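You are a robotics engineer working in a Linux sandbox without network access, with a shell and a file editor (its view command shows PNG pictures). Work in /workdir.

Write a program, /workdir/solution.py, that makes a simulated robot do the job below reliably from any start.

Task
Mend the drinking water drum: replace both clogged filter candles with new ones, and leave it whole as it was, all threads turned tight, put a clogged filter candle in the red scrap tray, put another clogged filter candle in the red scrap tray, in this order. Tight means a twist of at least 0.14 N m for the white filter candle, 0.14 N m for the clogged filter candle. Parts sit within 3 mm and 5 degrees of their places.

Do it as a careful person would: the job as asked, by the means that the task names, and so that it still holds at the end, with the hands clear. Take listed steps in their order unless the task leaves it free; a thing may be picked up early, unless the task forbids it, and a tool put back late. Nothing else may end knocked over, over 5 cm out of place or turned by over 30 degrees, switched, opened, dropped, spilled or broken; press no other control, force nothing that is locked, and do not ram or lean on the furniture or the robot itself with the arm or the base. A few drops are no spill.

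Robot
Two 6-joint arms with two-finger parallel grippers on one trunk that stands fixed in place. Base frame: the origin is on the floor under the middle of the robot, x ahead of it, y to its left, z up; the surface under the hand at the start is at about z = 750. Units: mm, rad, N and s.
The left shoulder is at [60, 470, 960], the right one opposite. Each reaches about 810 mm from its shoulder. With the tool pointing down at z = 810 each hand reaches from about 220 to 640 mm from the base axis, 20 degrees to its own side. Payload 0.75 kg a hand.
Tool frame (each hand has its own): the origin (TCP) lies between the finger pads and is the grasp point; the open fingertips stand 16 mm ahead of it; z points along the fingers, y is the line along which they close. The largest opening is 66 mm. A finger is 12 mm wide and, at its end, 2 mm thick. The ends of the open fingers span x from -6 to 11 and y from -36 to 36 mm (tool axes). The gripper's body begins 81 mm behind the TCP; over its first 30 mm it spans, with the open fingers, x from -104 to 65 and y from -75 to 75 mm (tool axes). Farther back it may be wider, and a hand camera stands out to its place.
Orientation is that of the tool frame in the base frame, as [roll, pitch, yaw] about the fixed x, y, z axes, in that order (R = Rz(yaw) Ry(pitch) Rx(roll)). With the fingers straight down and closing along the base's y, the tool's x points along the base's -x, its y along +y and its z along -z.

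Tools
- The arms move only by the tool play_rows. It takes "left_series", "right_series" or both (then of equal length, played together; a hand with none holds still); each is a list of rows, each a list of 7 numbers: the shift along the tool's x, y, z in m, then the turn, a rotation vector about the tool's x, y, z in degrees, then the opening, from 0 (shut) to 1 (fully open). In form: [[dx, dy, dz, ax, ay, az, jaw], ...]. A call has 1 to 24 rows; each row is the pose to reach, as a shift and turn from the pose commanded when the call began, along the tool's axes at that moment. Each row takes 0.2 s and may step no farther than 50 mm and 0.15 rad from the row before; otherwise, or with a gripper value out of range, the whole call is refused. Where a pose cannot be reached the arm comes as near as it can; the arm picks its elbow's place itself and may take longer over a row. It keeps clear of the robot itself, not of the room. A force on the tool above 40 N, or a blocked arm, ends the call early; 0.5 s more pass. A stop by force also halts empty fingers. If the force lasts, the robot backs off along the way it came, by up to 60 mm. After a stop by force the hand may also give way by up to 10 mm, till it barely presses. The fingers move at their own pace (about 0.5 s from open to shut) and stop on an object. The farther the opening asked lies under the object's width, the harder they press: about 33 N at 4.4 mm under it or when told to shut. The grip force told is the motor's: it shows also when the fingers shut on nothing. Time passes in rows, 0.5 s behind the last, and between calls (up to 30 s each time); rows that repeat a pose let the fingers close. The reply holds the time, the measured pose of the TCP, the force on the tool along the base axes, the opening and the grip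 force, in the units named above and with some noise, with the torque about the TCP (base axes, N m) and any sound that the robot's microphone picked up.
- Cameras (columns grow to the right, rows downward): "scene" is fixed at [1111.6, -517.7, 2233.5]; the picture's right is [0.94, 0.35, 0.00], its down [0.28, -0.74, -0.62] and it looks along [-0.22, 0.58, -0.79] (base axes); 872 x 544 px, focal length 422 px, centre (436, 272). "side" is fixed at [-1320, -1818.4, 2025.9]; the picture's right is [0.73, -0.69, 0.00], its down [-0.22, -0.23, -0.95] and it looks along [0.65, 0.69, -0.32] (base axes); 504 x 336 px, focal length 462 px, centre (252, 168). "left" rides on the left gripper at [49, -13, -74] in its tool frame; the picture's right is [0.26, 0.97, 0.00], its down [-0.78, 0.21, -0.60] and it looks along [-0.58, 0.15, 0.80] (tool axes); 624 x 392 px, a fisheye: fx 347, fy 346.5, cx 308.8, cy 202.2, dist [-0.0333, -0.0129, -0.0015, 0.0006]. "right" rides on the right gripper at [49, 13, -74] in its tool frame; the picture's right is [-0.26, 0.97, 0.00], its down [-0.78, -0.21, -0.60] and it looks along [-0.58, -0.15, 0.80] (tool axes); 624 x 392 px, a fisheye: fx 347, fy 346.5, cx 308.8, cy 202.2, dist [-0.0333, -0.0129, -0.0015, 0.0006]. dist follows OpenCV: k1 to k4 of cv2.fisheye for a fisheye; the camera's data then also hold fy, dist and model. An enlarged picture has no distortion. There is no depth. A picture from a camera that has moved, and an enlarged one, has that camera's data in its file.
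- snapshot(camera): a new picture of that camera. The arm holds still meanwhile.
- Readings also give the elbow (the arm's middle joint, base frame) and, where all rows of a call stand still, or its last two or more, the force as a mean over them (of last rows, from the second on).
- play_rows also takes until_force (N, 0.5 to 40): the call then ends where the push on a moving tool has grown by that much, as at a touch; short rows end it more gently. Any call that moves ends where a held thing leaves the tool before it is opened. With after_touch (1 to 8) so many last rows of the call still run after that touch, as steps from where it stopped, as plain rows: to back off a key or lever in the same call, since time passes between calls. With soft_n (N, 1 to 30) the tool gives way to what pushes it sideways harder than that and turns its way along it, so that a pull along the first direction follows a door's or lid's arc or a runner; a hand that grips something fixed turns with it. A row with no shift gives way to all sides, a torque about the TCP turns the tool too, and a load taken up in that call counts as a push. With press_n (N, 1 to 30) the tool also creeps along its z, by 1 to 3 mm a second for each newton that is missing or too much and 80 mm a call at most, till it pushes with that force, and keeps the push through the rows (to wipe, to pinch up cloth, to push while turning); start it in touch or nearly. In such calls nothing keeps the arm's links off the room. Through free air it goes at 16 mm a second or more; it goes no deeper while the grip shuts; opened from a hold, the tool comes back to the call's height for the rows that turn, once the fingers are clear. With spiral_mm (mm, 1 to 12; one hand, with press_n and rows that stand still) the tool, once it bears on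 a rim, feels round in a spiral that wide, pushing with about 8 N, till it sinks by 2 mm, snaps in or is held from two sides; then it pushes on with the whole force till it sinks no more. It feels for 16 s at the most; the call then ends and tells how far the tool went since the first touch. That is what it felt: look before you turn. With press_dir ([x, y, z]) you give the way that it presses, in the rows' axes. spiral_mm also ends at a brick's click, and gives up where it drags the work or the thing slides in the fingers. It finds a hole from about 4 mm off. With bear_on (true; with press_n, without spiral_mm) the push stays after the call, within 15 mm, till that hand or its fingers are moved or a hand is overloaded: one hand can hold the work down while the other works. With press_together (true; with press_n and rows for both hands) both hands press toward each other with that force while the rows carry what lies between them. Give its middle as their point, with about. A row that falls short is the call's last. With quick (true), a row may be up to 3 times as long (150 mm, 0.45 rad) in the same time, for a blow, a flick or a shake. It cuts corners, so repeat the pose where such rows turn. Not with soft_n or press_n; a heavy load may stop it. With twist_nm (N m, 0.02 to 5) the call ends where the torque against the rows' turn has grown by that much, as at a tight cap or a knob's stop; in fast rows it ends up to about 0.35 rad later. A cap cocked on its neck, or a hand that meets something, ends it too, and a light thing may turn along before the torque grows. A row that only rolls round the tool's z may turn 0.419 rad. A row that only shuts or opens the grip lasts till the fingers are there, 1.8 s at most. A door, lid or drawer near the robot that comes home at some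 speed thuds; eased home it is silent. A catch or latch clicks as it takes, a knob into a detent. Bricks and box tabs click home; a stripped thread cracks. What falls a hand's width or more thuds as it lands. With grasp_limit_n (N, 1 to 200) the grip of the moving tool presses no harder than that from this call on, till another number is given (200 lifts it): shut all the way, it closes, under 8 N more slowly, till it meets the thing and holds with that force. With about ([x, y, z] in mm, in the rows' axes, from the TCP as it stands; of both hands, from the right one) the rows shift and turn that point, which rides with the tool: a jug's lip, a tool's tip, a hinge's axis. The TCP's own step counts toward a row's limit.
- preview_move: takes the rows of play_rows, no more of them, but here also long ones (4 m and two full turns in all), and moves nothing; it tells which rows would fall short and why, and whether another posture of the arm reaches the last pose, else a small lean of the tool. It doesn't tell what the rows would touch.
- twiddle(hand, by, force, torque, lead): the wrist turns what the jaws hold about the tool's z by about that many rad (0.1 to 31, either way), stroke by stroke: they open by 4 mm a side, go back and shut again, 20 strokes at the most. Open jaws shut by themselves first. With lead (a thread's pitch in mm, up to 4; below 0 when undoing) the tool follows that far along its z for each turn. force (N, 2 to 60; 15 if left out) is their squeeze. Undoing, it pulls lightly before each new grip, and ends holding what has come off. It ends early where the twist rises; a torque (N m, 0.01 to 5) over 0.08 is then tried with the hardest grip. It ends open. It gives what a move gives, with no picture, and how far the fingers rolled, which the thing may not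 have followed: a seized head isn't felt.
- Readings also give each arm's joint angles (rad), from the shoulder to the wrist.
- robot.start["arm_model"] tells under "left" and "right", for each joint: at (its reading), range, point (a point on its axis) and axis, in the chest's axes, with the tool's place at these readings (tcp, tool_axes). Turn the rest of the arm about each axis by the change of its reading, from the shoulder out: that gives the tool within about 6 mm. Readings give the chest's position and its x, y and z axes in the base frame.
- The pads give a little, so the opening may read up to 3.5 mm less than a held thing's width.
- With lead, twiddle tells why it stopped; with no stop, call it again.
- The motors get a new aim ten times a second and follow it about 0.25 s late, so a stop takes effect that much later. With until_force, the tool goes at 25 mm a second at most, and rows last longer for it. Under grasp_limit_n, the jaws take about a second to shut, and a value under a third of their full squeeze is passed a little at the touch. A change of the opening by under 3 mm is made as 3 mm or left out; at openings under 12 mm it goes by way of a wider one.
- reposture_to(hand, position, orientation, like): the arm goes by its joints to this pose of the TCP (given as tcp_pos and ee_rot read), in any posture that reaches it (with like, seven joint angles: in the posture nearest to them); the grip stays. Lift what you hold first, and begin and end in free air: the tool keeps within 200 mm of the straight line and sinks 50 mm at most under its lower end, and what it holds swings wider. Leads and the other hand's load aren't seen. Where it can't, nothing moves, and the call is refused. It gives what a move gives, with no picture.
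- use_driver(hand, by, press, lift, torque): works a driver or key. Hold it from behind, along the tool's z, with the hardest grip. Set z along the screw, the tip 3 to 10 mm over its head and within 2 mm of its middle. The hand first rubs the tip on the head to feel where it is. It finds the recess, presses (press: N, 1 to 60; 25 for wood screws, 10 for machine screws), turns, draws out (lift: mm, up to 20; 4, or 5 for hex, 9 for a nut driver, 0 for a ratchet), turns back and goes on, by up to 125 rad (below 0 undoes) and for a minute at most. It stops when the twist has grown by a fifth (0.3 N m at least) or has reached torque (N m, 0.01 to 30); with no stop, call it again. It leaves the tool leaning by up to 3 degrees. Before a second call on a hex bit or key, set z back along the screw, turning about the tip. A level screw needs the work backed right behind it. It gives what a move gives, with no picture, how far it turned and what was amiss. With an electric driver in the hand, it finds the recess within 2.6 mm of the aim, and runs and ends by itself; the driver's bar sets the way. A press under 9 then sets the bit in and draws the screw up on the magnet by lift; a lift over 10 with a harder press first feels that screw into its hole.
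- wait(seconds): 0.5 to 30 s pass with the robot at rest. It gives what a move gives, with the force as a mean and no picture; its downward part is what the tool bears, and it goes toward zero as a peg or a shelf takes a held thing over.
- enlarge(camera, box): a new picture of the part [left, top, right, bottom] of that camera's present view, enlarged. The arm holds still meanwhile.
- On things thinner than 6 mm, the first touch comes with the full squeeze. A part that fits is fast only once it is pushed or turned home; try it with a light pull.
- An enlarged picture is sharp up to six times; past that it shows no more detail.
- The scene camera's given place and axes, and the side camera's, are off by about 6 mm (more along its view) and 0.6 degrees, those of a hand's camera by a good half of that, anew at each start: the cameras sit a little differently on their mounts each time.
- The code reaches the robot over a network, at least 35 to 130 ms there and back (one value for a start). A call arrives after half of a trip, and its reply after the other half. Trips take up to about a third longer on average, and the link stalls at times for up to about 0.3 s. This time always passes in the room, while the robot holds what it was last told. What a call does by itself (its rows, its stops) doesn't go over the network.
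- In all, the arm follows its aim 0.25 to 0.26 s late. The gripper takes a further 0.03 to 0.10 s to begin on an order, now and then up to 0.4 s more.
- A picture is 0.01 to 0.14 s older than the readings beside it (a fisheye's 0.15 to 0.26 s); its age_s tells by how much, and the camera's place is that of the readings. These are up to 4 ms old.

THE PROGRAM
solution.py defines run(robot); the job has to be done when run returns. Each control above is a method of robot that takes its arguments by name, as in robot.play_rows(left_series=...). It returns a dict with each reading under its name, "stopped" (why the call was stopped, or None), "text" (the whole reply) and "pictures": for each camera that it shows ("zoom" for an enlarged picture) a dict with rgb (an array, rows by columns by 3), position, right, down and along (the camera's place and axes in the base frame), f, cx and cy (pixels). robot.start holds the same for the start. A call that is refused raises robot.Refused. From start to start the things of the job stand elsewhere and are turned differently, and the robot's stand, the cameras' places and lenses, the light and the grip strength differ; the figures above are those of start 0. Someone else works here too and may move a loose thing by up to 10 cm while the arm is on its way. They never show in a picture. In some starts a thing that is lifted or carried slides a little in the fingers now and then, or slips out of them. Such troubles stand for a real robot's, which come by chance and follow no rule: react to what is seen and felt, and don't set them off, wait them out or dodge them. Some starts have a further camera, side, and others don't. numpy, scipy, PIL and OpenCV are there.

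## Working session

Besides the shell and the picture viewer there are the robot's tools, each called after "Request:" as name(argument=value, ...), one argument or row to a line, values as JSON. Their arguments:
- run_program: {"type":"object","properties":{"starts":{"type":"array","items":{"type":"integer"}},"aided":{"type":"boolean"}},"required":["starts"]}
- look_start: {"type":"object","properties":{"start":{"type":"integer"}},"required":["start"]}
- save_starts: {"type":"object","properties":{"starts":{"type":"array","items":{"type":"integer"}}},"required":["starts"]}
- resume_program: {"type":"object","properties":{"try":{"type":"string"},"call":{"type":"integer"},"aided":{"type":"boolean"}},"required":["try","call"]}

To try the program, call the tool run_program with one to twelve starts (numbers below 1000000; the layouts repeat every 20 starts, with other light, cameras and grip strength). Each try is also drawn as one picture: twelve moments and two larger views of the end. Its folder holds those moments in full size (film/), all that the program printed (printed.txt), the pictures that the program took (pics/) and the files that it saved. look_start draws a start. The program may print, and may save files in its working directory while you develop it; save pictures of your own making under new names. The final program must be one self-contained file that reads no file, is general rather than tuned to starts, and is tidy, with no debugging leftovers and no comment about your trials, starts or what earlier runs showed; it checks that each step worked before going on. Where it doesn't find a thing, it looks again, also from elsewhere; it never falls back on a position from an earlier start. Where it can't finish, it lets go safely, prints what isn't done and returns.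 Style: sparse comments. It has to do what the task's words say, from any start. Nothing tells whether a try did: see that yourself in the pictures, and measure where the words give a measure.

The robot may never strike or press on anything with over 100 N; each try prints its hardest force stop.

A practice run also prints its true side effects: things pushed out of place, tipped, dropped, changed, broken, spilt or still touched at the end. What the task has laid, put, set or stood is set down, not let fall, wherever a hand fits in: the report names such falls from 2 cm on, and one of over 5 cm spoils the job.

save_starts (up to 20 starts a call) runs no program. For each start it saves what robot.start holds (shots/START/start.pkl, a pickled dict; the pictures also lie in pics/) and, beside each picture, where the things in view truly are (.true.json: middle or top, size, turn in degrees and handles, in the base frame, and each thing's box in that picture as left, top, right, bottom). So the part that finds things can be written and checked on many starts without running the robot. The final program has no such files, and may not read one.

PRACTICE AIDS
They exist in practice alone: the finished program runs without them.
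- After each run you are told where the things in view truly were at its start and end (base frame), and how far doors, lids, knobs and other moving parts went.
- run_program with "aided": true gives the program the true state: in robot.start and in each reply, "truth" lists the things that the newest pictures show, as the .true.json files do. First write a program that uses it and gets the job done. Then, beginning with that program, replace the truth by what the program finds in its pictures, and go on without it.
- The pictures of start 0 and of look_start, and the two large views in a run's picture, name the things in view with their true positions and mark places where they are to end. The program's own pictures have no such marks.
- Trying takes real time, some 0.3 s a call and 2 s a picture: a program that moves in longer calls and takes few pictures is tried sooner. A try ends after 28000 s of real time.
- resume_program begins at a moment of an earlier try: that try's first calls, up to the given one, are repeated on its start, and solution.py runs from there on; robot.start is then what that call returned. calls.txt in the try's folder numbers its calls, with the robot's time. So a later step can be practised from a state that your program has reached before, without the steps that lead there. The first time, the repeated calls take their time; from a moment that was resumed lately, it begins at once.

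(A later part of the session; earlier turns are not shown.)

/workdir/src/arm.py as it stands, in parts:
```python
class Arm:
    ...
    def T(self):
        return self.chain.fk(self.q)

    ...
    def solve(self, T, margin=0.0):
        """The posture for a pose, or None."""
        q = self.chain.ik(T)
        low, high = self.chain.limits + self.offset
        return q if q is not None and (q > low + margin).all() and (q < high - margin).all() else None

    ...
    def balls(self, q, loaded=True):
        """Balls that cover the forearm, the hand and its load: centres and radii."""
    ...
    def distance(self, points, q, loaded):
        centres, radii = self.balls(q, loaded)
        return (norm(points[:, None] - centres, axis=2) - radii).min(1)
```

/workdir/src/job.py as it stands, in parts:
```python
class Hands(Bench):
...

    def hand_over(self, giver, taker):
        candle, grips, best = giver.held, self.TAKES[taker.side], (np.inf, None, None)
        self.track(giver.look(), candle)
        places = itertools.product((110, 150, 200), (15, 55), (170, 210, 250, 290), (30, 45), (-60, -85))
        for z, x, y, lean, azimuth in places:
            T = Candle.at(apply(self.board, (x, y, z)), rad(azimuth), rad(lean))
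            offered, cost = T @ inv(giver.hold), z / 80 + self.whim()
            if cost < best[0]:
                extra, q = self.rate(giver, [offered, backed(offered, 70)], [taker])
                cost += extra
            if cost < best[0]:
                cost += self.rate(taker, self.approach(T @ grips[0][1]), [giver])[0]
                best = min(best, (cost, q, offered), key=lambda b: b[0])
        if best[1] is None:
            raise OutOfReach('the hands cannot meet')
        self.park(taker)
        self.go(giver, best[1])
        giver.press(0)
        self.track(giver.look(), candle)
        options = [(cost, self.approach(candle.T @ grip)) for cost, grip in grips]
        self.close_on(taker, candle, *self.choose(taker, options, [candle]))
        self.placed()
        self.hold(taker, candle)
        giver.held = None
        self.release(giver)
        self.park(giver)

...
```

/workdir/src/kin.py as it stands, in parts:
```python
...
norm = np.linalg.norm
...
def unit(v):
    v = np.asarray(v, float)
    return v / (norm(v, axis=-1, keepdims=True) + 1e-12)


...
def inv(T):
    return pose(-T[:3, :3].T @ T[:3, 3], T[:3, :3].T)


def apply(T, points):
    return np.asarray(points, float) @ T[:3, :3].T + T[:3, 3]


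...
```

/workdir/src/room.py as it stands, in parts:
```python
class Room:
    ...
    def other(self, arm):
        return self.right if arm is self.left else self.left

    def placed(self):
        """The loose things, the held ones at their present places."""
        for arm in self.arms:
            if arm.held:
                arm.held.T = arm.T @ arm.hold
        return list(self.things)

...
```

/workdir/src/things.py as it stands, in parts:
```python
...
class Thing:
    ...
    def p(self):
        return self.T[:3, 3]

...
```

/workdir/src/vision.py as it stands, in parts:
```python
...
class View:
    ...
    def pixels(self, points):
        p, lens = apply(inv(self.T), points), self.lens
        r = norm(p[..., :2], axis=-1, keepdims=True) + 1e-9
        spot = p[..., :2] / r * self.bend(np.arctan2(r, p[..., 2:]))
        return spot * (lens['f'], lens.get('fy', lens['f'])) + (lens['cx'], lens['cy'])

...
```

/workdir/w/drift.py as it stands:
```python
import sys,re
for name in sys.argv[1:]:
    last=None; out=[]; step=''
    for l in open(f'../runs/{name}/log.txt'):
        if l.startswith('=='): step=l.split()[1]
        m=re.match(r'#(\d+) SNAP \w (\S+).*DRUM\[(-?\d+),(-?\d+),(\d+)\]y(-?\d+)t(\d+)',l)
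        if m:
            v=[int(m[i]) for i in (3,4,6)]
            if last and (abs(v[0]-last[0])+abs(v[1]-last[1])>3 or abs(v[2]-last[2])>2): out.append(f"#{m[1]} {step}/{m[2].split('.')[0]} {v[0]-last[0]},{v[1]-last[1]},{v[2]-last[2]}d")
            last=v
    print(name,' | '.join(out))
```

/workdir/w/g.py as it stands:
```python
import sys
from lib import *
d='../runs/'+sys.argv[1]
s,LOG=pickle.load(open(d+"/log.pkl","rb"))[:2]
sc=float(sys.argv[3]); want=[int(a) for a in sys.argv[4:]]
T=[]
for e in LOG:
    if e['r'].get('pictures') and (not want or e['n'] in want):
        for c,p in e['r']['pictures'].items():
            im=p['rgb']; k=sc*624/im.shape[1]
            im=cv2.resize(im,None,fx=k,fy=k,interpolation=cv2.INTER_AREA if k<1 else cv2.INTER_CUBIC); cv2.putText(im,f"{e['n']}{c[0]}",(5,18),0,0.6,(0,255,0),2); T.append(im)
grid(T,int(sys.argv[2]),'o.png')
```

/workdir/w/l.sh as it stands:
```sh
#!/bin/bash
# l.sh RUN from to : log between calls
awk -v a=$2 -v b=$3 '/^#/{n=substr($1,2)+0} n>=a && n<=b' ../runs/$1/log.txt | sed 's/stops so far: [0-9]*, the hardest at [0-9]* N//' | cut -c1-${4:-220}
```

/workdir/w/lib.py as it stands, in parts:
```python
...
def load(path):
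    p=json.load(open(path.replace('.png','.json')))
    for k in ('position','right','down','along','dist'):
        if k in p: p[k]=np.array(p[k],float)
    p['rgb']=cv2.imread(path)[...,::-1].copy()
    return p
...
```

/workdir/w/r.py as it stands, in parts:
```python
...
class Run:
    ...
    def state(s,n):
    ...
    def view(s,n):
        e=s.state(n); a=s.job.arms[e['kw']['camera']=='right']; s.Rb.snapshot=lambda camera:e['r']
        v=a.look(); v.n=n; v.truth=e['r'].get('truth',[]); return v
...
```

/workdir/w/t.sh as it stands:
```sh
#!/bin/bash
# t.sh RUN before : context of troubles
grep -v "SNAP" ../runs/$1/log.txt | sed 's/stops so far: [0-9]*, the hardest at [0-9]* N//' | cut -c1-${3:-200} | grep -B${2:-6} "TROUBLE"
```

```bash
cd /workdir/w; cat > t42.py <<'E'
from r import *
names='f1a f2a f3a f4a f1b f2b f3b f4b h1 h2 h3 h4 wrist cam b1 b2 a0 a1 a2 a3 a4 a5'.split()
def pairs(j,QL,QR,read):
    B=[]
    for a,q in zip(j.arms,(QL,QR)):
        c,r=a.balls(q-a.offset*read,False); B.append((c-a.error[12:]*read,r))
    d=norm(B[0][0][:,None]-B[1][0],axis=2)-B[0][1][:,None]-B[1][1]
    return ' '.join(f"{names[i//len(names)]}/{names[i%len(names)]}:{d.ravel()[i]:.0f}" for i in np.argsort(d.ravel())[:3])
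if __name__=='__main__':
  for name,ns in (('015_start25',(188,193,198)),('015_start22',(496,501,516))):
    R=Run(name); j=R.job
    for n in ns:
        R.state(n); c=j.right.held; j.placed(); g=inv(j.right.hold)
        print(name,n,'R grip',g[:3,3].round(1),'slant',np.degrees(np.arccos(g[2,2])).round(1),'z',g[:3,2].round(2),'y',g[:3,1].round(2))
        if n==ns[0]: print([np.degrees(a.offset).round(1) for a in j.arms],[a.error[6:].round(1) for a in j.arms])
        for cost,grip in j.TAKES['left'][::1]:
            q=j.left.solve(c.T@grip)
            print('  ',round(cost,1),'true',pairs(j,q,j.right.q,0),'| read',pairs(j,q,j.right.q,1))
E
python t42.py
```

```text
015_start25 188 R grip [ 2.2 -0.3 67.3] slant 56.4 z [ 0.83 -0.    0.55] y [0. 1. 0.]
[array([-0.9, -0. ,  0.3,  3. ,  1.4,  1.5]), array([-0.2, -0.1, -0.2,  2.1,  1.5,  0.2])] [array([-0.6, -3.1, -4.2, -0. , -0. ,  0. ,  0.2,  3.3,  1. ]), array([ 1.3,  0.7,  0.1,  0. , -0. , -0. , -0.2, -3.3,  0.2])]
   0.0 true f1b/f3b:9 f1a/f3a:9 f4a/cam:9 | read f4a/cam:-4 f3a/cam:-1 f2a/f4a:2
   1.7 true f1b/f3b:8 f1a/f3a:8 f4a/cam:13 | read f4a/cam:-1 f3a/cam:-0 f1a/f4a:2
   1.7 true b1/wrist:6 f4a/cam:6 f1b/f3b:10 | read f4a/cam:-6 f3a/cam:-2 f2a/f4a:1
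   3.3 true f1b/f3b:7 f1a/f3a:8 f2b/f4b:15 | read f3a/cam:1 f4a/cam:1 f1a/f4a:1
   3.3 true b1/wrist:-5 b1/a0:3 f4a/cam:3 | read f4a/cam:-7 b1/a0:-7 b1/wrist:-6
015_start25 193 R grip [ 2.2 -0.4 67.3] slant 56.3 z [ 0.83 -0.    0.55] y [0. 1. 0.]
   0.0 true f1b/f3b:9 f1a/f3a:9 f4a/cam:9 | read f4a/cam:-1 f1a/f3a:1 f2a/f4a:3
   1.7 true f1b/f3b:8 f1a/f3a:8 f4a/cam:13 | read f1a/f3a:0 f4a/cam:2 f1b/f3b:3
   1.7 true b1/wrist:6 f4a/cam:6 f1b/f3b:10 | read f4a/cam:-3 b1/wrist:-2 b1/a0:1
   3.3 true f1b/f3b:7 f1a/f3a:8 f2b/f4b:15 | read f1a/f3a:-1 f1b/f3b:3 f2a/f4a:4
   3.3 true b1/wrist:-5 b1/a0:3 f4a/cam:3 | read b1/wrist:-11 b1/a0:-9 f4a/cam:-4
015_start25 198 R grip [ 2.1 -0.2 67.3] slant 56.2 z [ 0.83 -0.    0.56] y [0. 1. 0.]
   0.0 true f1b/f3b:9 f1a/f3a:9 f4a/cam:9 | read f4a/cam:-1 f1a/f3a:1 f2a/f4a:3
   1.7 true f1b/f3b:8 f1a/f3a:8 f4a/cam:13 | read f1a/f3a:-0 f4a/cam:2 f2a/f4a:3
   1.7 true b1/wrist:5 f4a/cam:6 f1b/f3b:10 | read f4a/cam:-3 b1/wrist:-3 b1/a0:0
   3.3 true f1b/f3b:7 f1a/f3a:8 f2b/f4b:14 | read f1a/f3a:-1 f1b/f3b:3 f2a/f4a:4
   3.3 true b1/wrist:-6 b1/a0:2 f4a/cam:3 | read b1/wrist:-12 b1/a0:-10 f4a/cam:-4
015_start22 496 R grip [ 1.5 -0.1 66.5] slant 56.8 z [ 0.84 -0.    0.55] y [0. 1. 0.]
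[array([-0.4, -0.5,  0.2,  3. ,  1.1,  4.2]), array([ 0.6, -0.5,  0.6, -1.5,  1.6,  0.1])] [array([ 1.4,  0.4,  0.3, -0. , -0. , -0. ,  0.2,  2.7, -0. ]), array([-1. , -1.3,  1. , -0. ,  0. ,  0. , -0.2, -2.7,  0.7])]
   0.0 true f1b/f3b:9 f1a/f3a:9 f4a/cam:11 | read f1a/f3a:0 f4a/cam:1 f2a/f3a:4
   1.7 true f1b/f3b:8 f1a/f3a:8 f4a/cam:14 | read f1a/f3a:-0 f2a/f3a:5 f4a/cam:5
   1.7 true b1/wrist:6 f4a/cam:7 f1b/f3b:10 | read f4a/cam:-3 b1/wrist:0 f1a/f3a:1
   3.3 true f1b/f3b:8 f1a/f3a:8 f2b/f3b:15 | read f1a/f3a:-1 f2a/f3a:5 f1a/f2a:6
   3.3 true b1/wrist:-5 f4a/cam:4 b1/a0:4 | read b1/wrist:-10 f4a/cam:-6 f1a/f3a:2
015_start22 501 R grip [ 1.5 -0.1 66.5] slant 56.7 z [ 0.84 -0.    0.55] y [0. 1. 0.]
   0.0 true f1b/f3b:9 f1a/f3a:9 f4a/cam:11 | read f1a/f3a:0 f4a/cam:1 f2a/f3a:4
   1.7 true f1b/f3b:8 f1a/f3a:8 f4a/cam:14 | read f1a/f3a:-0 f4a/cam:4 f2a/f3a:5
   1.7 true b1/wrist:6 f4a/cam:7 f1b/f3b:10 | read f4a/cam:-3 b1/wrist:0 f1a/f3a:1
   3.3 true f1b/f3b:8 f1a/f3a:8 f2b/f3b:15 | read f1a/f3a:-1 f2a/f3a:5 f1a/f2a:7
   3.3 true b1/wrist:-5 f4a/cam:4 b1/a0:4 | read b1/wrist:-10 f4a/cam:-6 f1a/f3a:2
015_start22 516 R grip [ 1.5 -0.1 66.5] slant 56.7 z [ 0.84 -0.    0.55] y [0. 1. 0.]
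   0.0 true f1b/f3b:9 f1a/f3a:9 f4a/cam:10 | read f1a/f3a:0 f4a/cam:1 f1b/f3b:5
   1.7 true f1b/f3b:8 f1a/f3a:8 f4a/cam:14 | read f1a/f3a:-1 f1b/f3b:5 f4a/cam:5
   1.7 true b1/wrist:6 f4a/cam:7 f1b/f3b:10 | read f4a/cam:-2 b1/wrist:-0 f1a/f3a:1
   3.3 true f1b/f3b:8 f1a/f3a:8 f2b/f3b:15 | read f1a/f3a:-1 f1b/f3b:4 f2a/f3a:5
   3.3 true b1/wrist:-5 f4a/cam:4 b1/a0:4 | read b1/wrist:-11 f4a/cam:-5 f1a/f3a:2
```

```bash
cd /workdir/w; for s in 33 37 38; do echo == $s; ./t.sh 015_start$s 9 250; done; grep -B3 -A6 "stopped in" ../runs/015_start35/log.txt | cut -c1-250
```

```text
== 33
#609 t1082.8 close_on.grip r 2 [466.7, -330.9, 988.8] q [0.26 0.38 1.31 0.16 1.64 0.24] F [-16.0, -3.7, -4.3] tw -0.0 w 65.5
#610 t1085.7 close_on.go r 11 [437.2, -144.5, 856.9] q [0.7  0.52 1.52 0.05 0.94 0.  ] F [2.8, 1.9, 5.4] tw 0.03 w 65.5
     track clogged1 0.86/132 [ 432.  -140.5  784.1] tilt 88.7 err [-9.   3.5  1.1] moved [-0.   0.3 -0.7] 
#612 t1087.3 close_on.move r 3 [437.8, -142.7, 827.7] q [0.7  0.57 1.54 0.05 0.87 0.04] F [-0.2, -1.1, 4.3] tw -0.11 w 65.5
     track clogged1 0.87/162 [ 432.7 -139.7  784.3] tilt 88.2 err [-8.3  4.3  1.3] moved [0.8 0.8 0.2] 
#614 t1089.5 close_on.move r 6 [443.0, -134.6, 786.2] q [0.7  0.67 1.53 0.06 0.77 0.01] F [-10.6, -10.9, 4.7] tw 0.08 w 65.5
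#615 t1090.5 close_on.move r 2 [445.5, -137.9, 786.0] q [ 0.7   0.67  1.53  0.05  0.77 -0.01] F [-9.3, -7.5, 2.0] tw 0.07 w 65.5
#616 t1092.3 close_on.grip r 2 [445.8, -138.1, 785.9] q [ 0.7   0.67  1.53  0.04  0.78 -0.01] F [-8.5, -6.6, 3.8] tw 0.06 w 44.6
#617 t1095.0 pick_up.move r 7 [443.1, -139.0, 834.5] q [ 0.7   0.59  1.49  0.05  0.93 -0.01] F [1.9, 1.5, 0.6] tw 0.03 w 0.0 stopped in row 7 (right hand): the held thing left the tool; the commanded pose is now the measured one
!! TROUBLE the clogged candle slipped out of the right hand ['scrap', 'fetch', 'pick_up', 'move', 'follow', 'play', 'ended', 'check_loads']
== 37
     track clogged1 0.88/154 [446.4 -38.  786. ] tilt 88.4 err [-3.6  1.   3. ] moved [0.2 0.1 0.2] 
#655 t1155.3 close_on.move r 6 [454.8, -33.6, 785.0] q [0.83 0.81 1.29 0.   0.68 0.  ] F [-12.4, -12.9, 5.0] tw -0.05 w 66.0
#656 t1156.3 close_on.move r 2 [452.8, -28.6, 785.0] q [0.84 0.81 1.29 0.   0.65 0.  ] F [6.6, 5.7, 1.9] tw 0.13 w 66.0
#657 t1157.3 close_on.move r 2 [450.2, -29.9, 783.2] q [ 0.84  0.81  1.3   0.01  0.66 -0.01] F [5.1, 6.5, -0.7] tw -0.03 w 66.0
#658 t1158.3 close_on.move r 2 [450.8, -31.4, 782.9] q [ 0.84  0.81  1.3  -0.01  0.67  0.03] F [-1.6, -3.2, -1.8] tw 0.02 w 66.0
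#659 t1159.3 close_on.move r 2 [450.3, -31.5, 783.0] q [ 0.84  0.81  1.3  -0.    0.67  0.01] F [-6.6, -6.3, -3.0] tw -0.0 w 66.0
#660 t1160.2 close_on.move r 2 [453.4, -30.2, 786.6] q [0.84 0.81 1.29 0.   0.67 0.  ] F [-7.2, -5.7, -2.2] tw -0.07 w 66.0
#661 t1161.9 close_on.grip r 2 [454.1, -30.1, 787.2] q [0.84 0.81 1.29 0.   0.67 0.  ] F [-3.0, -1.6, -0.4] tw 0.04 w 45.5
#662 t1164.4 pick_up.move r 7 [452.8, -33.8, 837.1] q [ 0.84  0.72  1.26  0.01  0.81 -0.01] F [-2.7, -3.7, -0.4] tw -0.09 w 0.0 stopped in row 7 (right hand): the held thing left the tool; the commanded pose is now the measured one
!! TROUBLE the clogged candle slipped out of the right hand ['scrap', 'fetch', 'pick_up', 'move', 'follow', 'play', 'ended', 'check_loads']
== 38
     track clogged1 0.86/136 [522.9 -55.2 785.3] tilt 88.7 err [ 3.9 -1.2  2.3] moved [ 0.5 -0.3  0.2] 
#632 t1101.3 close_on.move r 3 [512.4, -58.7, 824.5] q [ 0.75  0.86  1.04 -0.04  0.93  0.  ] F [-16.6, -15.8, 2.1] tw -0.05 w 65.9
     track clogged1 0.81/160 [524.8 -54.6 785.3] tilt 88.9 err [ 5.8 -0.6  2.3] moved [1.9 0.5 0. ] 
#634 t1103.4 close_on.move r 6 [524.1, -50.6, 781.5] q [ 0.74  0.98  0.95 -0.03  0.9  -0.04] F [-18.3, -16.9, 3.7] tw -0.02 w 65.9
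#635 t1105.1 close_on.grip r 2 [524.3, -50.1, 781.5] q [ 0.74  0.98  0.94 -0.03  0.9  -0.04] F [-17.8, -15.2, 3.7] tw -0.02 w 44.6
#636 t1107.2 pick_up.move r 7 [518.9, -55.1, 813.9] q [ 0.74  0.94  0.91 -0.03  1.02 -0.05] F [-2.7, -1.6, -10.1] tw -0.02 w 44.6
     track clogged1 0.89/142 [518.2 -59.9 818. ] tilt 89.8 err [ 4.2 -0.9  2. ] moved [-0.3 -0.4  0.3] 
     plan [ 0.53  0.76  1.06 -0.15  1.08  0.55] [ 562. -195.  856.] [ 0.28  0.01 -0.96]
#638 t1111.8 lay.go r 6 [531.3, -45.9, 896.4] q [ 0.74  0.82  0.89 -0.03  1.03 -0.05] F [11.9, 8.4, 2.4] tw -0.02 w 0.0 stopped in row 5 (right hand): the held thing left the tool; the commanded pose is now the measured one
!! TROUBLE the clogged candle slipped out of the right hand ['scrap', 'lay', 'go', 'sweep', 'follow', 'play', 'ended', 'check_loads']
#331 t609.6 snug.roll l 1 [483.2, 105.9, 888.0] q [ 0.72  0.83  0.85 -0.02  1.47 -0.95] F [-6.9, 5.1, -1.5] tw -0.46 w 45.5
     snug True undone -0.05
#332 t610.4 fit.roll l 1 [483.2, 105.9, 888.0] q [ 0.72  0.83  0.85 -0.02  1.47 -0.95] F [6.0, -4.7, 3.4] tw -0.01 w 45.5
#333 t611.6 release.press l 2 [483.5, 105.2, 888.3] q [ 0.72  0.83  0.85 -0.01  1.46 -0.95] F [-0.7, 0.3, -0.7] tw 0.03 w 45.5 stops so far: 1, the hardest at 40 N stopped in row 2 (left hand): the force on the tool passed its limit at 40 N (the read
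#334 t612.8 release.grip l 2 [483.5, 105.1, 888.3] q [ 0.72  0.83  0.85 -0.01  1.47 -0.95] F [-2.4, 1.8, 0.6] tw -0.01 w 57.4 stops so far: 1, the hardest at 40 N
#335 t615.3 release.move l 9 [483.1, 105.4, 965.6] q [ 0.72  0.81  0.63 -0.02  1.69 -0.95] F [-18.5, 15.9, -7.4] tw 0.01 w 57.4 stops so far: 1, the hardest at 40 N
#336 SNAP l fit.see drum[656,329,780]y-89t0 whit[385,-295,826]y-90t0 whit[483,104,849]y24t0 clog[488,204,849]y-93t0 clog[460,-40,783]y139t92 DRUM[486,154,838]y-93t0 filt[796,-56,892]y-90t0
     track drum 0.85/292 [480.3 147.8 841.4] tilt 0.3 yaw 87.2 err [-5.7 -6.2  3.4] moved [ 0.7 -0.2  3.4] 
#337 SNAP l logged.fit drum[656,329,780]y-89t0 whit[385,-295,826]y-90t0 whit[483,104,849]y24t0 clog[488,204,849]y-93t0 clog[460,-40,783]y139t92 DRUM[486,154,838]y-93t0 filt[796,-56,892]y-90t0
     track new0 0.77/100 [477.8  97.9 852.6] tilt 0.2 err [-5.2 -6.1  3.6] moved [-0.1  0.1  0.4] 
```

```bash
cd /workdir/w; awk '/== scrap/{f=1} f' ../runs/015_start39/log.txt | cut -c1-260 | head -120
```

```text
== scrap ['clogged1'] try 0 t1041.2
     plan [0.42 0.64 0.94 0.36 1.44 0.5 ] [ 535. -182.  976.] [-0.03  0.36 -0.93]
#579 t1046.8 look_at.go r 22 [530.5, -176.7, 977.2] q [0.42 0.64 0.94 0.38 1.45 0.5 ] F [-18.6, -8.7, -4.6] tw -0.07 w 57.3
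#580 SNAP r seek.look_at drum[535,360,930]y-90t0 whit[533,409,849]y-116t0 whit[533,309,849]y69t0 clog[481,30,783]y-49t92 clog[429,106,784]y153t92 red[581,-151,786]y-89t0
     find tray 0.87/107 [ 587.1 -155.5  782.4] tilt 1.5 yaw 1.7 err [ 6.1 -4.5 -3.6]
     track tray 0.82/107 [ 586.7 -155.4  782.6] tilt 0.6 yaw 1.6 err [ 5.7 -4.4 -3.4] moved [-0.9  0.2 -3.4] 
     plan [ 0.86  0.72  1.3   0.    0.58 -0.01] [489.  29. 846.] [ 0.34  0.4  -0.85]
#581 t1051.5 close_on.grip r 2 [531.0, -176.3, 977.5] q [0.42 0.64 0.93 0.38 1.45 0.5 ] F [-5.9, -1.6, -1.7] tw -0.01 w 65.9
#582 t1055.5 close_on.go r 16 [459.6, 1.4, 843.0] q [ 0.86  0.73  1.29  0.02  0.58 -0.03] F [2.9, 2.4, 4.8] tw 0.12 w 65.9
#583 SNAP r close_on.see drum[535,360,930]y-90t0 whit[533,409,849]y-116t0 whit[533,309,849]y69t0 clog[481,30,783]y-49t92 clog[429,106,784]y153t92 red[581,-151,786]y-89t0 DRUM[533,359,838]y-90t0 filt[846,144,892]y-90t0
     track clogged1 0.87/127 [485.8  25.5 785.2] tilt 88.3 err [ 4.8 -4.5  2.2] moved [ 0.1  0.2 -0.2] 
#584 t1056.9 close_on.move r 3 [471.2, 15.1, 820.3] q [0.87 0.82 1.19 0.01 0.57 0.02] F [-10.9, -13.7, 3.2] tw 0.07 w 65.9
#585 SNAP r close_on.see drum[535,360,930]y-90t0 whit[533,409,849]y-116t0 whit[533,309,849]y69t0 clog[481,30,783]y-49t92 clog[429,106,784]y153t92 red[581,-151,786]y-89t0 DRUM[533,359,838]y-90t0 filt[846,144,892]y-90t0
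     track clogged1 0.87/149 [485.8  26.  785.6] tilt 88.1 err [ 4.8 -4.   2.6] moved [0.  0.4 0.5] 
#586 t1059.0 close_on.move r 6 [486.3, 29.8, 782.4] q [ 0.86  0.97  1.04  0.03  0.58 -0.03] F [-12.1, -13.8, 4.0] tw -0.02 w 65.9
#587 t1060.0 close_on.move r 2 [488.8, 28.5, 781.1] q [0.86 0.98 1.04 0.01 0.58 0.01] F [-11.4, -13.4, 4.9] tw 0.09 w 65.9
#588 t1061.0 close_on.move r 2 [484.4, 34.3, 782.4] q [ 0.87  0.98  1.03  0.03  0.58 -0.03] F [-14.2, -16.3, 2.6] tw -0.01 w 65.9
#589 t1062.0 close_on.move r 2 [486.9, 29.0, 779.4] q [0.86 0.98 1.04 0.   0.58 0.01] F [2.6, 3.2, 3.6] tw 0.07 w 65.9
#590 t1063.0 close_on.move r 2 [487.8, 32.3, 781.9] q [ 0.86  0.98  1.02  0.03  0.58 -0.03] F [-14.1, -15.5, 4.0] tw -0.09 w 65.9
#591 t1064.0 close_on.move r 2 [487.3, 29.6, 778.4] q [ 0.86  0.98  1.03  0.02  0.58 -0.01] F [12.4, 13.9, -1.4] tw -0.02 w 65.9
#592 t1065.2 close_on.grip r 2 [487.7, 29.3, 778.3] q [ 0.86  0.98  1.04  0.02  0.57 -0.01] F [-0.8, 0.3, 0.1] tw -0.08 w 42.9
#593 t1067.2 pick_up.move r 7 [484.0, 24.3, 813.7] q [ 0.86  0.92  1.02  0.02  0.7  -0.01] F [-0.9, -0.3, -10.2] tw -0.0 w 42.9
#594 SNAP r scrap.lay drum[535,360,930]y-90t0 whit[533,409,849]y-116t0 whit[533,309,849]y69t0 clog[480,22,819]y-42t90 clog[429,106,784]y153t92 red[583,-155,786]y-88t0 DRUM[533,359,838]y-90t0 filt[846,144,892]y-90t0
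     track clogged1 0.73/138 [483.3  19.2 821.2] tilt 89.7 err [ 3.3 -2.8  2.2] moved [ 1.7 -0.9  0.4] 
     plan [ 0.57  0.73  1.19 -0.43  0.88  0.93] [ 565. -194.  846.] [ 0.48 -0.07 -0.87]
#595 t1071.7 lay.go r 6 [494.7, 34.5, 896.9] q [0.86 0.79 1.01 0.01 0.7  0.  ] F [11.6, 13.4, -6.2] tw -0.09 w 42.9
#596 t1074.9 lay.go r 13 [601.5, -196.6, 868.0] q [ 0.57  0.74  1.17 -0.42  0.88  0.94] F [19.6, 13.7, -5.6] tw 0.08 w 42.9
#597 SNAP r scrap.lay drum[535,360,930]y-90t0 whit[533,409,849]y-116t0 whit[533,309,849]y69t0 clog[597,-194,875]y-103t91 clog[429,106,784]y153t92 red[583,-155,786]y-88t0 filt[846,144,892]y-90t0
     track clogged1 0.79/140 [ 598.4 -198.1  875.9] tilt 89.3 err [ 1.4 -4.1  0.9] moved [-0.1  0.   0.1] 
#598 t1077.2 lower.move r 7 [596.1, -200.8, 787.0] q [ 0.57  0.86  1.22 -0.47  0.75  1.02] F [-1.8, -1.1, 2.4] tw 0.07 w 42.9
#599 t1078.2 lower.move r 2 [596.8, -195.3, 792.2] q [ 0.58  0.85  1.22 -0.47  0.74  1.02] F [6.6, 3.2, -9.1] tw 0.11 w 42.9
#600 t1079.2 lower.move r 2 [600.6, -197.8, 797.8] q [ 0.57  0.85  1.21 -0.48  0.74  1.03] F [0.0, 0.1, -9.5] tw 0.08 w 42.9
#601 t1080.2 lower.move r 2 [597.6, -197.3, 795.0] q [ 0.57  0.85  1.22 -0.46  0.75  0.99] F [0.9, 0.7, 2.7] tw -0.05 w 42.9
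#602 t1082.0 lower.move r 6 [599.8, -198.3, 781.1] q [ 0.57  0.87  1.22 -0.5   0.72  1.05] F [-5.7, -1.9, 7.1] tw 0.03 w 42.9
#603 t1083.0 release.press r 2 [600.4, -197.9, 781.4] q [ 0.57  0.87  1.22 -0.5   0.71  1.05] F [-1.7, -1.5, -4.4] tw -0.07 w 42.6
#604 t1084.2 release.grip r 2 [600.7, -198.0, 781.8] q [ 0.57  0.87  1.22 -0.5   0.71  1.05] F [4.1, 3.2, -3.8] tw 0.03 w 51.8
#605 t1085.1 release.grip r 2 [600.8, -198.1, 781.9] q [ 0.57  0.87  1.22 -0.5   0.71  1.05] F [4.5, 3.1, -3.2] tw 0.05 w 51.8
#606 t1086.7 release.grip r 2 [600.9, -198.3, 782.1] q [ 0.57  0.87  1.22 -0.5   0.71  1.05] F [-0.5, -1.4, 0.3] tw 0.06 w 57.6
#607 t1089.0 release.move r 8 [566.4, -190.9, 850.5] q [ 0.62  0.67  1.37 -0.49  0.77  1.08] F [14.8, 9.9, -5.2] tw -0.11 w 57.6
#608 SNAP r lay.see drum[535,360,930]y-90t0 whit[533,409,849]y-116t0 whit[533,309,849]y69t0 clog[596,-195,788]y-109t92 clog[429,106,784]y153t92 red[585,-155,786]y-88t0 filt[846,144,892]y-90t0
     track clogged1 0.75/125 [ 598.8 -200.9  789.3] tilt 87.5 err [ 2.8 -5.9  1.3] moved [ 3.2 -1.8  1.2] 
== scrap ['clogged0'] try 0 t1089.0
     plan [0.39 0.64 0.95 0.36 1.44 0.49] [ 544. -198.  974.] [-0.02  0.36 -0.93]
#609 t1093.0 look_at.go r 12 [543.7, -194.4, 970.8] q [0.39 0.65 0.94 0.38 1.44 0.47] F [-1.0, 0.2, -8.0] tw 0.02 w 57.6
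#610 SNAP r seek.look_at drum[535,360,930]y-90t0 whit[533,409,849]y-116t0 whit[533,309,849]y69t0 clog[596,-195,788]y-109t92 clog[429,106,784]y153t92 red[585,-155,786]y-88t0
     find tray 0.91/103 [ 586.4 -159.1  783.7] tilt 0.3 yaw 1.4 err [ 1.4 -4.1 -2.3]
     track tray 0.91/103 [ 586.3 -159.1  783.9] tilt 0.1 yaw 1.3 err [ 1.3 -4.1 -2.1] moved [-0.1  0.1 -2.1] 
     plan [ 0.99  0.82  1.12  0.01  0.62 -0.01] [439. 107. 845.] [ 0.3   0.46 -0.84]
#611 t1096.8 close_on.grip r 2 [543.9, -194.5, 972.7] q [0.39 0.65 0.94 0.38 1.44 0.47] F [13.4, 6.0, -1.4] tw 0.03 w 65.6
#612 t1101.0 close_on.go r 17 [416.1, 76.6, 846.5] q [ 0.99  0.83  1.1   0.01  0.62 -0.03] F [0.1, -0.2, 4.1] tw 0.12 w 65.6
#613 SNAP r close_on.see drum[535,360,930]y-90t0 whit[533,409,849]y-116t0 whit[533,309,849]y69t0 clog[596,-195,788]y-109t92 clog[429,106,784]y153t92 red[585,-155,786]y-88t0 DRUM[533,359,838]y-90t0 filt[846,144,892]y-90t0
     track clogged0 0.82/120 [434.2 102.6 786.2] tilt 88.2 err [ 5.2 -3.4  2.2] moved [-2.3 -0.8  1.8] 
#614 t1102.5 close_on.move r 3 [417.8, 89.8, 822.8] q [ 1.    0.93  0.97 -0.02  0.69  0.06] F [-10.5, -17.0, 2.6] tw 0.0 w 65.6
#615 SNAP r close_on.see drum[535,360,930]y-90t0 whit[533,409,849]y-116t0 whit[533,309,849]y69t0 clog[596,-195,788]y-109t92 clog[429,106,784]y153t92 DRUM[533,359,838]y-90t0 red[585,-155,786]y-88t0 filt[846,144,892]y-90t0
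     track clogged0 0.77/148 [435.5 103.4 785.3] tilt 86.8 err [ 6.5 -2.6  1.3] moved [ 1.4  0.8 -1. ] 
#616 t1103.8 close_on.move r 2 [420.2, 86.4, 813.9] q [ 0.99  0.93  1.01  0.02  0.64 -0.03] F [13.2, 21.6, -6.7] tw -0.08 w 65.6
#617 t1104.8 close_on.move r 2 [423.0, 88.2, 820.7] q [ 0.99  0.93  1.    0.03  0.63 -0.04] F [-0.4, 1.1, -6.7] tw -0.04 w 65.6
#618 SNAP r close_on.see drum[535,360,930]y-90t0 whit[533,409,849]y-116t0 whit[533,309,849]y69t0 clog[596,-195,788]y-109t92 clog[429,106,784]y153t92 DRUM[533,359,838]y-90t0 red[585,-155,786]y-88t0 filt[846,144,892]y-90t0
     track clogged0 0.85/146 [433.6 103.2 786.9] tilt 87.9 err [ 4.6 -2.8  2.9] moved [-2.  -0.2  1.6] 
#619 t1106.8 close_on.move r 6 [433.0, 108.2, 786.4] q [ 1.    1.1   0.77 -0.01  0.71  0.04] F [-13.9, -23.3, 3.7] tw 0.04 w 65.6
#620 t1107.8 close_on.move r 2 [432.1, 110.2, 782.0] q [ 1.    1.12  0.73 -0.01  0.73  0.04] F [-13.3, -22.3, 4.1] tw -0.11 w 65.6
#621 t1109.5 close_on.grip r 2 [432.2, 110.4, 782.3] q [ 1.    1.13  0.73 -0.01  0.74  0.04] F [-11.5, -19.8, 3.6] tw -0.04 w 44.2
#622 t1111.5 pick_up.move r 7 [432.3, 111.2, 837.0] q [ 1.    1.06  0.67 -0.    0.87  0.02] F [0.9, -0.6, -9.8] tw 0.06 w 44.2
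#623 SNAP r scrap.lay drum[535,360,930]y-90t0 whit[533,409,849]y-116t0 whit[533,309,849]y69t0 clog[596,-195,788]y-109t92 clog[429,107,839]y155t92 DRUM[533,359,838]y-90t0 red[585,-155,786]y-88t0 filt[846,144,892]y-90t0
     track clogged0 0.87/132 [435.2 103.5 841.3] tilt 87.7 err [ 6.2 -3.5  2.3] moved [ 1.6 -0.2 -1.3] 
     plan [ 0.65  0.84  0.96 -0.28  0.89  0.58] [ 564. -120.  849.] [ 0.48  0.1  -0.87]
#624 t1116.7 lay.go r 13 [601.8, -107.0, 951.7] q [ 0.65  0.72  0.95 -0.26  0.89  0.57] F [21.4, 17.3, -1.4] tw 0.02 w 44.2
#625 t1118.7 lay.go r 7 [595.3, -113.6, 860.6] q [ 0.65  0.86  0.95 -0.27  0.9   0.59] F [-1.3, -1.3, 2.1] tw -0.03 w 44.2
#626 SNAP r scrap.lay drum[535,360,930]y-90t0 whit[533,409,849]y-116t0 whit[533,309,849]y69t0 clog[596,-195,788]y-109t92 clog[589,-114,863]y99t89 red[585,-155,786]y-88t0 filt[846,144,892]y-90t0
     track clogged0 0.79/135 [ 592.  -118.2  864.5] tilt 89.4 err [ 3.  -4.2  1.5] moved [-0.  0.  0.] 
#627 t1120.9 lower.move r 6 [595.3, -109.0, 797.0] q [ 0.66  0.95  1.   -0.3   0.75  0.64] F [3.7, 2.8, 2.7] tw 0.09 w 44.2
#628 t1122.7 lower.move r 6 [596.2, -108.1, 785.2] q [ 0.66  0.98  1.   -0.32  0.72  0.66] F [-12.2, -10.3, 5.6] tw 0.05 w 44.2
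#629 t1123.7 release.press r 2 [596.2, -108.1, 785.3] q [ 0.66  0.98  1.   -0.32  0.72  0.66] F [7.9, 5.6, -4.1] tw 0.08 w 44.2
#630 t1125.3 release.grip r 2 [596.1, -108.2, 785.2] q [ 0.66  0.98  1.   -0.32  0.72  0.66] F [6.4, 5.9, 0.2] tw -0.03 w 51.8
#631 t1126.3 release.grip r 2 [596.0, -108.2, 785.1] q [ 0.66  0.98  1.   -0.32  0.72  0.66] F [5.1, 4.1, -0.2] tw -0.07 w 51.8
#632 t1128.1 release.grip r 2 [595.9, -108.3, 784.9] q [ 0.66  0.98  1.   -0.32  0.72  0.66] F [6.0, 5.6, -0.4] tw -0.07 w 57.0
#633 t1130.3 release.move r 8 [564.1, -113.7, 852.2] q [ 0.69  0.76  1.2  -0.34  0.74  0.69] F [16.4, 13.1, -5.8] tw 0.01 w 57.0
#634 SNAP r lay.see drum[535,360,930]y-90t0 whit[533,409,849]y-116t0 whit[533,309,849]y69t0 clog[596,-195,788]y-109t92 clog[590,-109,787]y111t92 red[585,-155,786]y-88t0 filt[846,144,892]y-90t0
     track clogged0 0.80/124 [ 593.  -114.6  788.8] tilt 88.0 err [ 3.  -5.6  1.8] moved [0.3 0.7 0.6] 
== clear [] try 0 t1130.3
#635 t1135.9 park.go r 23 [333.3, -379.9, 1285.1] q [ 0.31 -0.47  1.39  0.02  1.5  -0.02] F [5.6, 3.6, 5.7] tw 0.04 w 57.0
END t 1135.9 real 2824 cpu 187
```

```bash
cd /workdir/w; cat > t43.py <<'E'
import pickle,sys,os,numpy as np
for name in sorted(os.listdir('../runs')):
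    if not name.startswith(tuple(sys.argv[1:])): continue
    start,LOG,EV=pickle.load(open(f'../runs/{name}/log.pkl','rb'))
    last=None; out=[]
    for e in LOG:
        for o in e['r'].get('truth',[]) if e['name']=='snapshot' else []:
            if o['name']=='red scrap tray':
                c=np.array(o['centre'][:2])
                if last is not None and np.linalg.norm(c-last[0])>1.6: out.append(f"{last[1]}-{e['n']}({e['who'][-3]}.{e['who'][-2]}):{(c-last[0]).round()}")
                last=c,e['n']
    print(name,*out)
E
python t43.py 014 015; python drift.py 015_start31 015_start33 015_start34 2>&1 | cut -c1-1200
```

```text
014_start20 719-727(lay.see):[3. 1.]
014_start21
014_start22
014_start25
014_start26 734-742(lay.see):[3. 1.]
014_start27
014_start30
014_start31
014_start32 706-716(lay.see):[2. 1.]
014_start39
015_start22
015_start23
015_start25
015_start27
015_start31
015_start33
015_start34 658-666(lay.see):[2. 1.]
015_start35 649-657(lay.see):[2. 1.]
015_start36 618-628(lay.see):[2. 1.]
015_start37 684-694(lay.see):[3. 1.]
015_start38
015_start39 400-408(lay.see):[  8. -16.] 585-594(scrap.lay):[ 2. -4.] 597-608(lay.see):[2. 0.]
015_start31 #111 take_out/close_on -2,2,-1d | #263 fit/close_on -2,5,-1d | #283 fit/close_on -1,4,0d | #300 fit/close_on 1,3,1d | #530 fit/close_on -2,-2,0d
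015_start33 #258 fit/close_on -2,-2,-1d | #312 fit/snug -1,4,0d | #359 take_out/close_on -2,2,1d | #404 take_out/logged -3,-2,1d | #537 fit/close_on -2,2,0d | #559 fit/snug -3,4,0d
015_start34 #101 take_out/close_on -4,3,0d | #118 take_out/close_on -3,3,-1d | #133 take_out/close_on -1,3,0d | #250 fit/close_on -4,2,-1d | #280 fit/close_on -3,1,-1d | #293 fit/close_on -4,-1,-2d | #320 fit/snug -2,3,-1d | #362 take_out/slide 19,-14,2d | #431 take_out/logged -2,2,1d | #566 fit/close_on -1,3,1d
```

```bash
cd /workdir/w; ./l.sh 015_start39 396 409 250; cat > t44.py <<'E'
from r import *
names='f1a f2a f3a f4a f1b f2b f3b f4b h1 h2 h3 h4 wrist cam b1 b2 c1 c2 c3 c4 c5 a0 a1 a2 a3 a4 a5'.split()
R=Run('015_start39'); j=R.job
for n in list(range(400,409))+list(range(585,594)):
    e=R.state(n); a=j.right
    c,r=a.balls(a.q,False); nm=[x for x in names if not (x[0]=='c' and x!='cam')]
    d=j.tray.distance(apply(inv(j.tray.T),c))-r
    print(n,e['who'][-2:],a.width,j.tray.p.round(),[(nm[i],d[i].round(),c[i].round()) for i in np.argsort(d)[:3]])
E
python t44.py; python g.py 015_start39 2 1 400 408 585 594 >/dev/null
```

```text
#396 t746.5 park.go l 18 [325.6, 386.5, 1277.0] q [ 0.27 -0.48  1.41  0.05  1.54  0.03] F [7.5, 0.7, 6.4] tw 0.01 w 57.0
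#397 SNAP r lay_aside.lay drum[701,533,780]y-91t0 whit[435,-95,826]y-90t0 whit[532,306,849]y70t0 clog[451,27,903]y-89t30 clog[429,106,784]y153t92 red[573,-135,786]y-90t0 DRUM[531,356,838]y-89t0 filt[846,144,892]y-90t0
     track clogged1 0.76/133 [453.9  23.5 905.7] tilt 30.4 err [ 2.9 -3.5  2.7] moved [ 0.1 -1.5 -2.7] 
     plan [ 0.87  0.96  0.7  -0.01  1.1   0.01] [465.   8. 848.] [ 0.24  0.27 -0.93]
#398 t757.3 lay.go r 24 [468.0, 29.2, 862.3] q [0.84 0.94 0.76 0.16 1.09 0.44] F [-17.3, -19.7, 0.1] tw 0.04 w 42.9
#399 t759.5 lay.go r 8 [477.1, 29.2, 859.4] q [ 0.87  0.98  0.69  0.01  1.11 -0.02] F [-5.4, -6.5, 0.4] tw 0.06 w 42.9
#400 SNAP r lay_aside.lay drum[701,533,780]y-91t0 whit[435,-95,826]y-90t0 whit[532,306,849]y70t0 clog[475,28,863]y-23t89 clog[429,106,784]y153t92 red[573,-135,786]y-90t0 DRUM[531,356,838]y-89t0 filt[846,144,892]y-90t0
     track clogged1 0.87/137 [480.   23.4 865.2] tilt 89.6 err [ 5.  -4.6  2.2] moved [-0. -0. -0.] 
#401 t761.6 lower.move r 6 [476.9, 29.7, 793.2] q [0.87 1.05 0.77 0.   0.95 0.01] F [-2.3, -3.4, 2.3] tw 0.03 w 42.9
#402 t763.4 lower.move r 6 [481.2, 33.6, 784.4] q [ 0.87  1.07  0.78 -0.    0.9   0.02] F [10.8, 18.1, 10.6] tw -0.07 w 42.9
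#403 t764.4 release.press r 2 [481.4, 33.4, 784.6] q [ 0.87  1.07  0.78 -0.    0.9   0.02] F [9.6, 14.1, 1.3] tw -0.07 w 42.9
#404 t765.8 release.grip r 2 [480.2, 32.9, 784.5] q [ 0.88  1.07  0.79 -0.    0.9   0.02] F [-12.1, -14.0, -0.6] tw -0.01 w 51.8
#405 t766.8 release.grip r 2 [480.4, 33.0, 784.7] q [ 0.88  1.07  0.79 -0.    0.9   0.02] F [-10.2, -12.8, -0.1] tw 0.01 w 51.8
#406 t768.4 release.grip r 2 [480.3, 34.0, 784.8] q [ 0.88  1.06  0.8  -0.01  0.89  0.01] F [15.6, 18.0, 0.8] tw 0.04 w 65.9
#407 t770.6 release.move r 8 [460.9, 12.4, 834.1] q [ 0.88  0.87  1.01 -0.01  0.89  0.04] F [15.2, 17.4, -5.4] tw 0.03 w 65.9
#408 SNAP r lay.see drum[701,533,780]y-91t0 whit[435,-95,826]y-90t0 whit[532,306,849]y70t0 clog[481,30,783]y-49t92 clog[429,106,784]y153t92 red[581,-151,786]y-89t0 DRUM[531,356,838]y-89t0 filt[846,144,892]y-90t0
     track clogged1 0.80/147 [485.7  25.3 785.4] tilt 88.3 err [ 4.7 -4.7  2.4] moved [4.7 1.2 1.3] 
== fit [1] try 0 t770.6
     plan [ 1.23  0.84  1.29 -1.03  1.44 -1.  ] [438. -98. 883.] [ 0.75 -0.43 -0.5 ]
#409 t777.3 close_on.go r 22 [382.4, -56.0, 981.6] q [ 1.24  0.58  1.28 -1.02  1.44 -1.02] F [6.8, 15.6, -2.3] tw 0.02 w 65.9
400 ['lay', 'look'] 42.9 [ 576. -138.  758.] [('f1b', np.float64(52.0), array([499.,  13., 851.])), ('f2b', np.float64(56.0), array([499.,   9., 865.])), ('f3b', np.float64(64.0), array([496.,   2., 886.]))]
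401 ['lower', 'move'] 42.9 [ 576. -138.  758.] [('f1b', np.float64(53.0), array([499.,  13., 852.])), ('f2b', np.float64(57.0), array([499.,   9., 866.])), ('f3b', np.float64(65.0), array([496.,   1., 887.]))]
402 ['lower', 'move'] 42.9 [ 576. -138.  758.] [('f3b', np.float64(18.0), array([496.,   2., 821.])), ('f4b', np.float64(18.0), array([490.,  -7., 849.])), ('f2b', np.float64(31.0), array([499.,  10., 800.]))]
403 ['release', 'press'] 42.9 [ 576. -138.  758.] [('f4b', np.float64(12.0), array([493.,  -4., 839.])), ('f3b', np.float64(20.0), array([499.,   6., 811.])), ('f2b', np.float64(35.0), array([503.,  14., 791.]))]
404 ['release', 'grip'] 42.9 [ 576. -138.  758.] [('f4b', np.float64(8.0), array([502., -12., 840.])), ('f3b', np.float64(13.0), array([508.,  -2., 812.])), ('f2b', np.float64(27.0), array([512.,   6., 792.]))]
405 ['release', 'grip'] 51.8 [ 576. -138.  758.] [('f4b', np.float64(7.0), array([500., -12., 839.])), ('f3b', np.float64(13.0), array([506.,  -2., 811.])), ('f2b', np.float64(27.0), array([510.,   6., 791.]))]
406 ['release', 'grip'] 51.8 [ 576. -138.  758.] [('f4b', np.float64(8.0), array([501., -12., 840.])), ('f3b', np.float64(13.0), array([507.,  -2., 812.])), ('f2b', np.float64(28.0), array([510.,   7., 792.]))]
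407 ['release', 'move'] 65.9 [ 576. -138.  758.] [('f4b', np.float64(8.0), array([501., -12., 839.])), ('f3b', np.float64(13.0), array([507.,  -2., 812.])), ('f2b', np.float64(28.0), array([511.,   7., 791.]))]
408 ['see', 'look'] 65.9 [ 576. -138.  758.] [('f1b', np.float64(18.0), array([491., -11., 827.])), ('f2b', np.float64(22.0), array([491., -15., 841.])), ('f3b', np.float64(34.0), array([487., -23., 861.]))]
585 ['see', 'look'] 65.9 [ 586. -155.  756.] [('f3b', np.float64(29.0), array([494., -23., 846.])), ('f2b', np.float64(32.0), array([500., -12., 827.])), ('f1b', np.float64(38.0), array([502.,  -6., 814.]))]
586 ['close_on', 'move'] 65.9 [ 586. -155.  756.] [('f3b', np.float64(28.0), array([494., -24., 845.])), ('f2b', np.float64(31.0), array([499., -13., 827.])), ('f1b', np.float64(37.0), array([501.,  -7., 814.]))]
587 ['close_on', 'move'] 65.9 [ 586. -155.  756.] [('f4b', np.float64(12.0), array([500., -21., 833.])), ('f3b', np.float64(27.0), array([509.,  -7., 807.])), ('h1', np.float64(32.0), array([496., -48., 871.]))]
588 ['close_on', 'move'] 65.9 [ 586. -155.  756.] [('f4b', np.float64(10.0), array([502., -22., 831.])), ('f3b', np.float64(26.0), array([510.,  -8., 805.])), ('h1', np.float64(30.0), array([497., -49., 869.]))]
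589 ['close_on', 'move'] 65.9 [ 586. -155.  756.] [('f4b', np.float64(14.0), array([500., -18., 833.])), ('f3b', np.float64(30.0), array([509.,  -4., 807.])), ('h1', np.float64(32.0), array([496., -45., 871.]))]
590 ['close_on', 'move'] 65.9 [ 586. -155.  756.] [('f4b', np.float64(10.0), array([501., -21., 831.])), ('f3b', np.float64(27.0), array([509.,  -8., 805.])), ('h1', np.float64(30.0), array([496., -48., 869.]))]
591 ['close_on', 'move'] 65.9 [ 586. -155.  756.] [('f4b', np.float64(14.0), array([502., -18., 833.])), ('f3b', np.float64(30.0), array([511.,  -5., 807.])), ('h1', np.float64(32.0), array([497., -46., 871.]))]
592 ['close_on', 'grip'] 65.9 [ 586. -155.  756.] [('f4b', np.float64(11.0), array([501., -20., 830.])), ('f3b', np.float64(28.0), array([510.,  -6., 804.])), ('h1', np.float64(29.0), array([496., -47., 868.]))]
593 ['pick_up', 'move'] 42.9 [ 586. -155.  756.] [('f4b', np.float64(18.0), array([493., -13., 829.])), ('h1', np.float64(29.0), array([497., -48., 867.])), ('f3b', np.float64(35.0), array([501.,   0., 804.]))]
```

View /workdir/w/o.png

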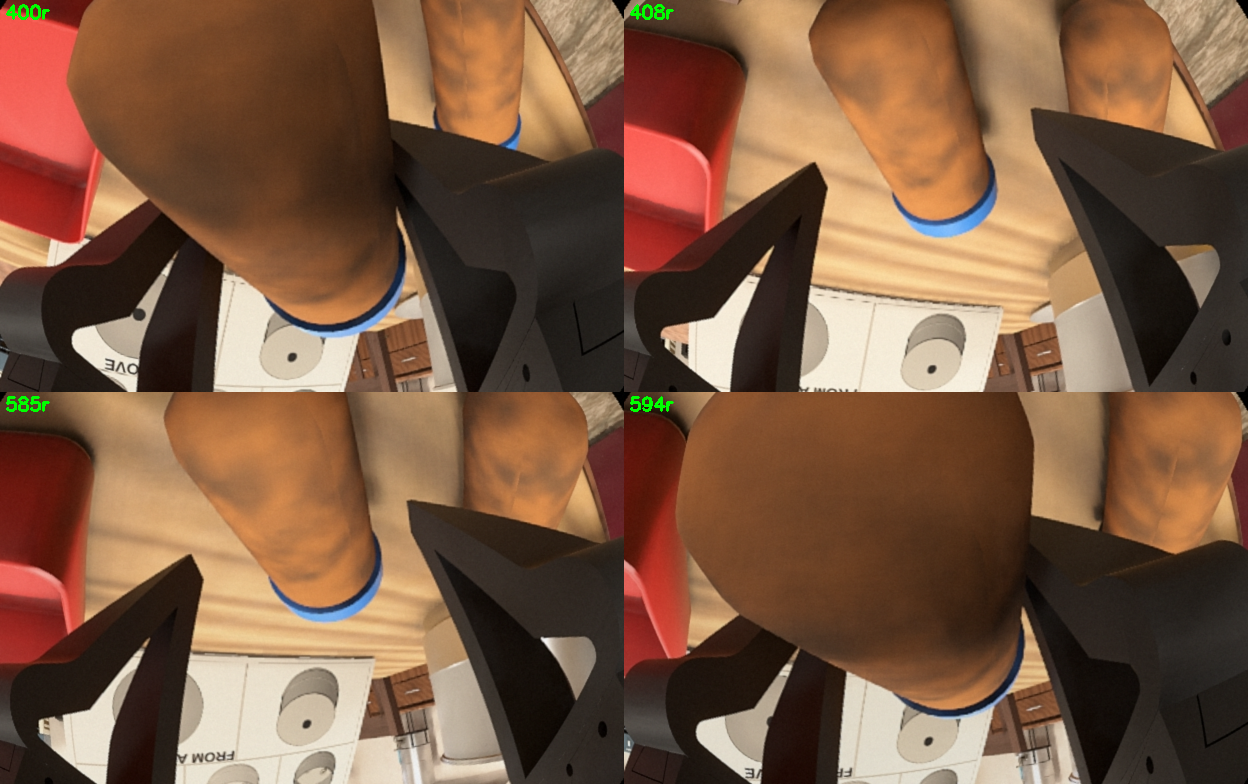

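```bash
cd /workdir/w; cat > t45.py <<'E'
from r import *
R=Run('015_start39'); j=R.job
ims=[]
for e in R.LOG:
    if e['name']=='snapshot' and 'hand_over' in e['who'] and 'close_on' in e['who'] and len(ims)<4 and (len(ims)%2==0 or True):
        if ims and e['n']-last<5: continue
        last=e['n']; v=R.view(e['n']); o=j.other(v.arm); c,r=o.balls(o.q,False)
        im=cv2.resize(v.lens['rgb'],None,fx=1.5,fy=1.5,interpolation=cv2.INTER_CUBIC)
        im=(255*(im/255)**0.6).astype(np.uint8)
        for p,rr in list(zip(c,r))[:16]:
            d=unit(p-v.eye); u=unit(np.cross(d,Z)); w=np.cross(d,u); A=np.linspace(0,6.3,40)
            P=v.pixels(p+rr*(np.outer(np.cos(A),u)+np.outer(np.sin(A),w)))*1.5
            cv2.polylines(im,[P.astype(np.int32)],False,(0,255,0),1)
        cv2.putText(im,str(e['n']),(5,18),0,0.6,(255,255,0),2); ims.append(im)
from PIL import Image
Image.fromarray(np.vstack([np.hstack(ims[:2]),np.hstack(ims[2:])])).save('o.png')
E
python t45.py
```

```text
(no output)
```

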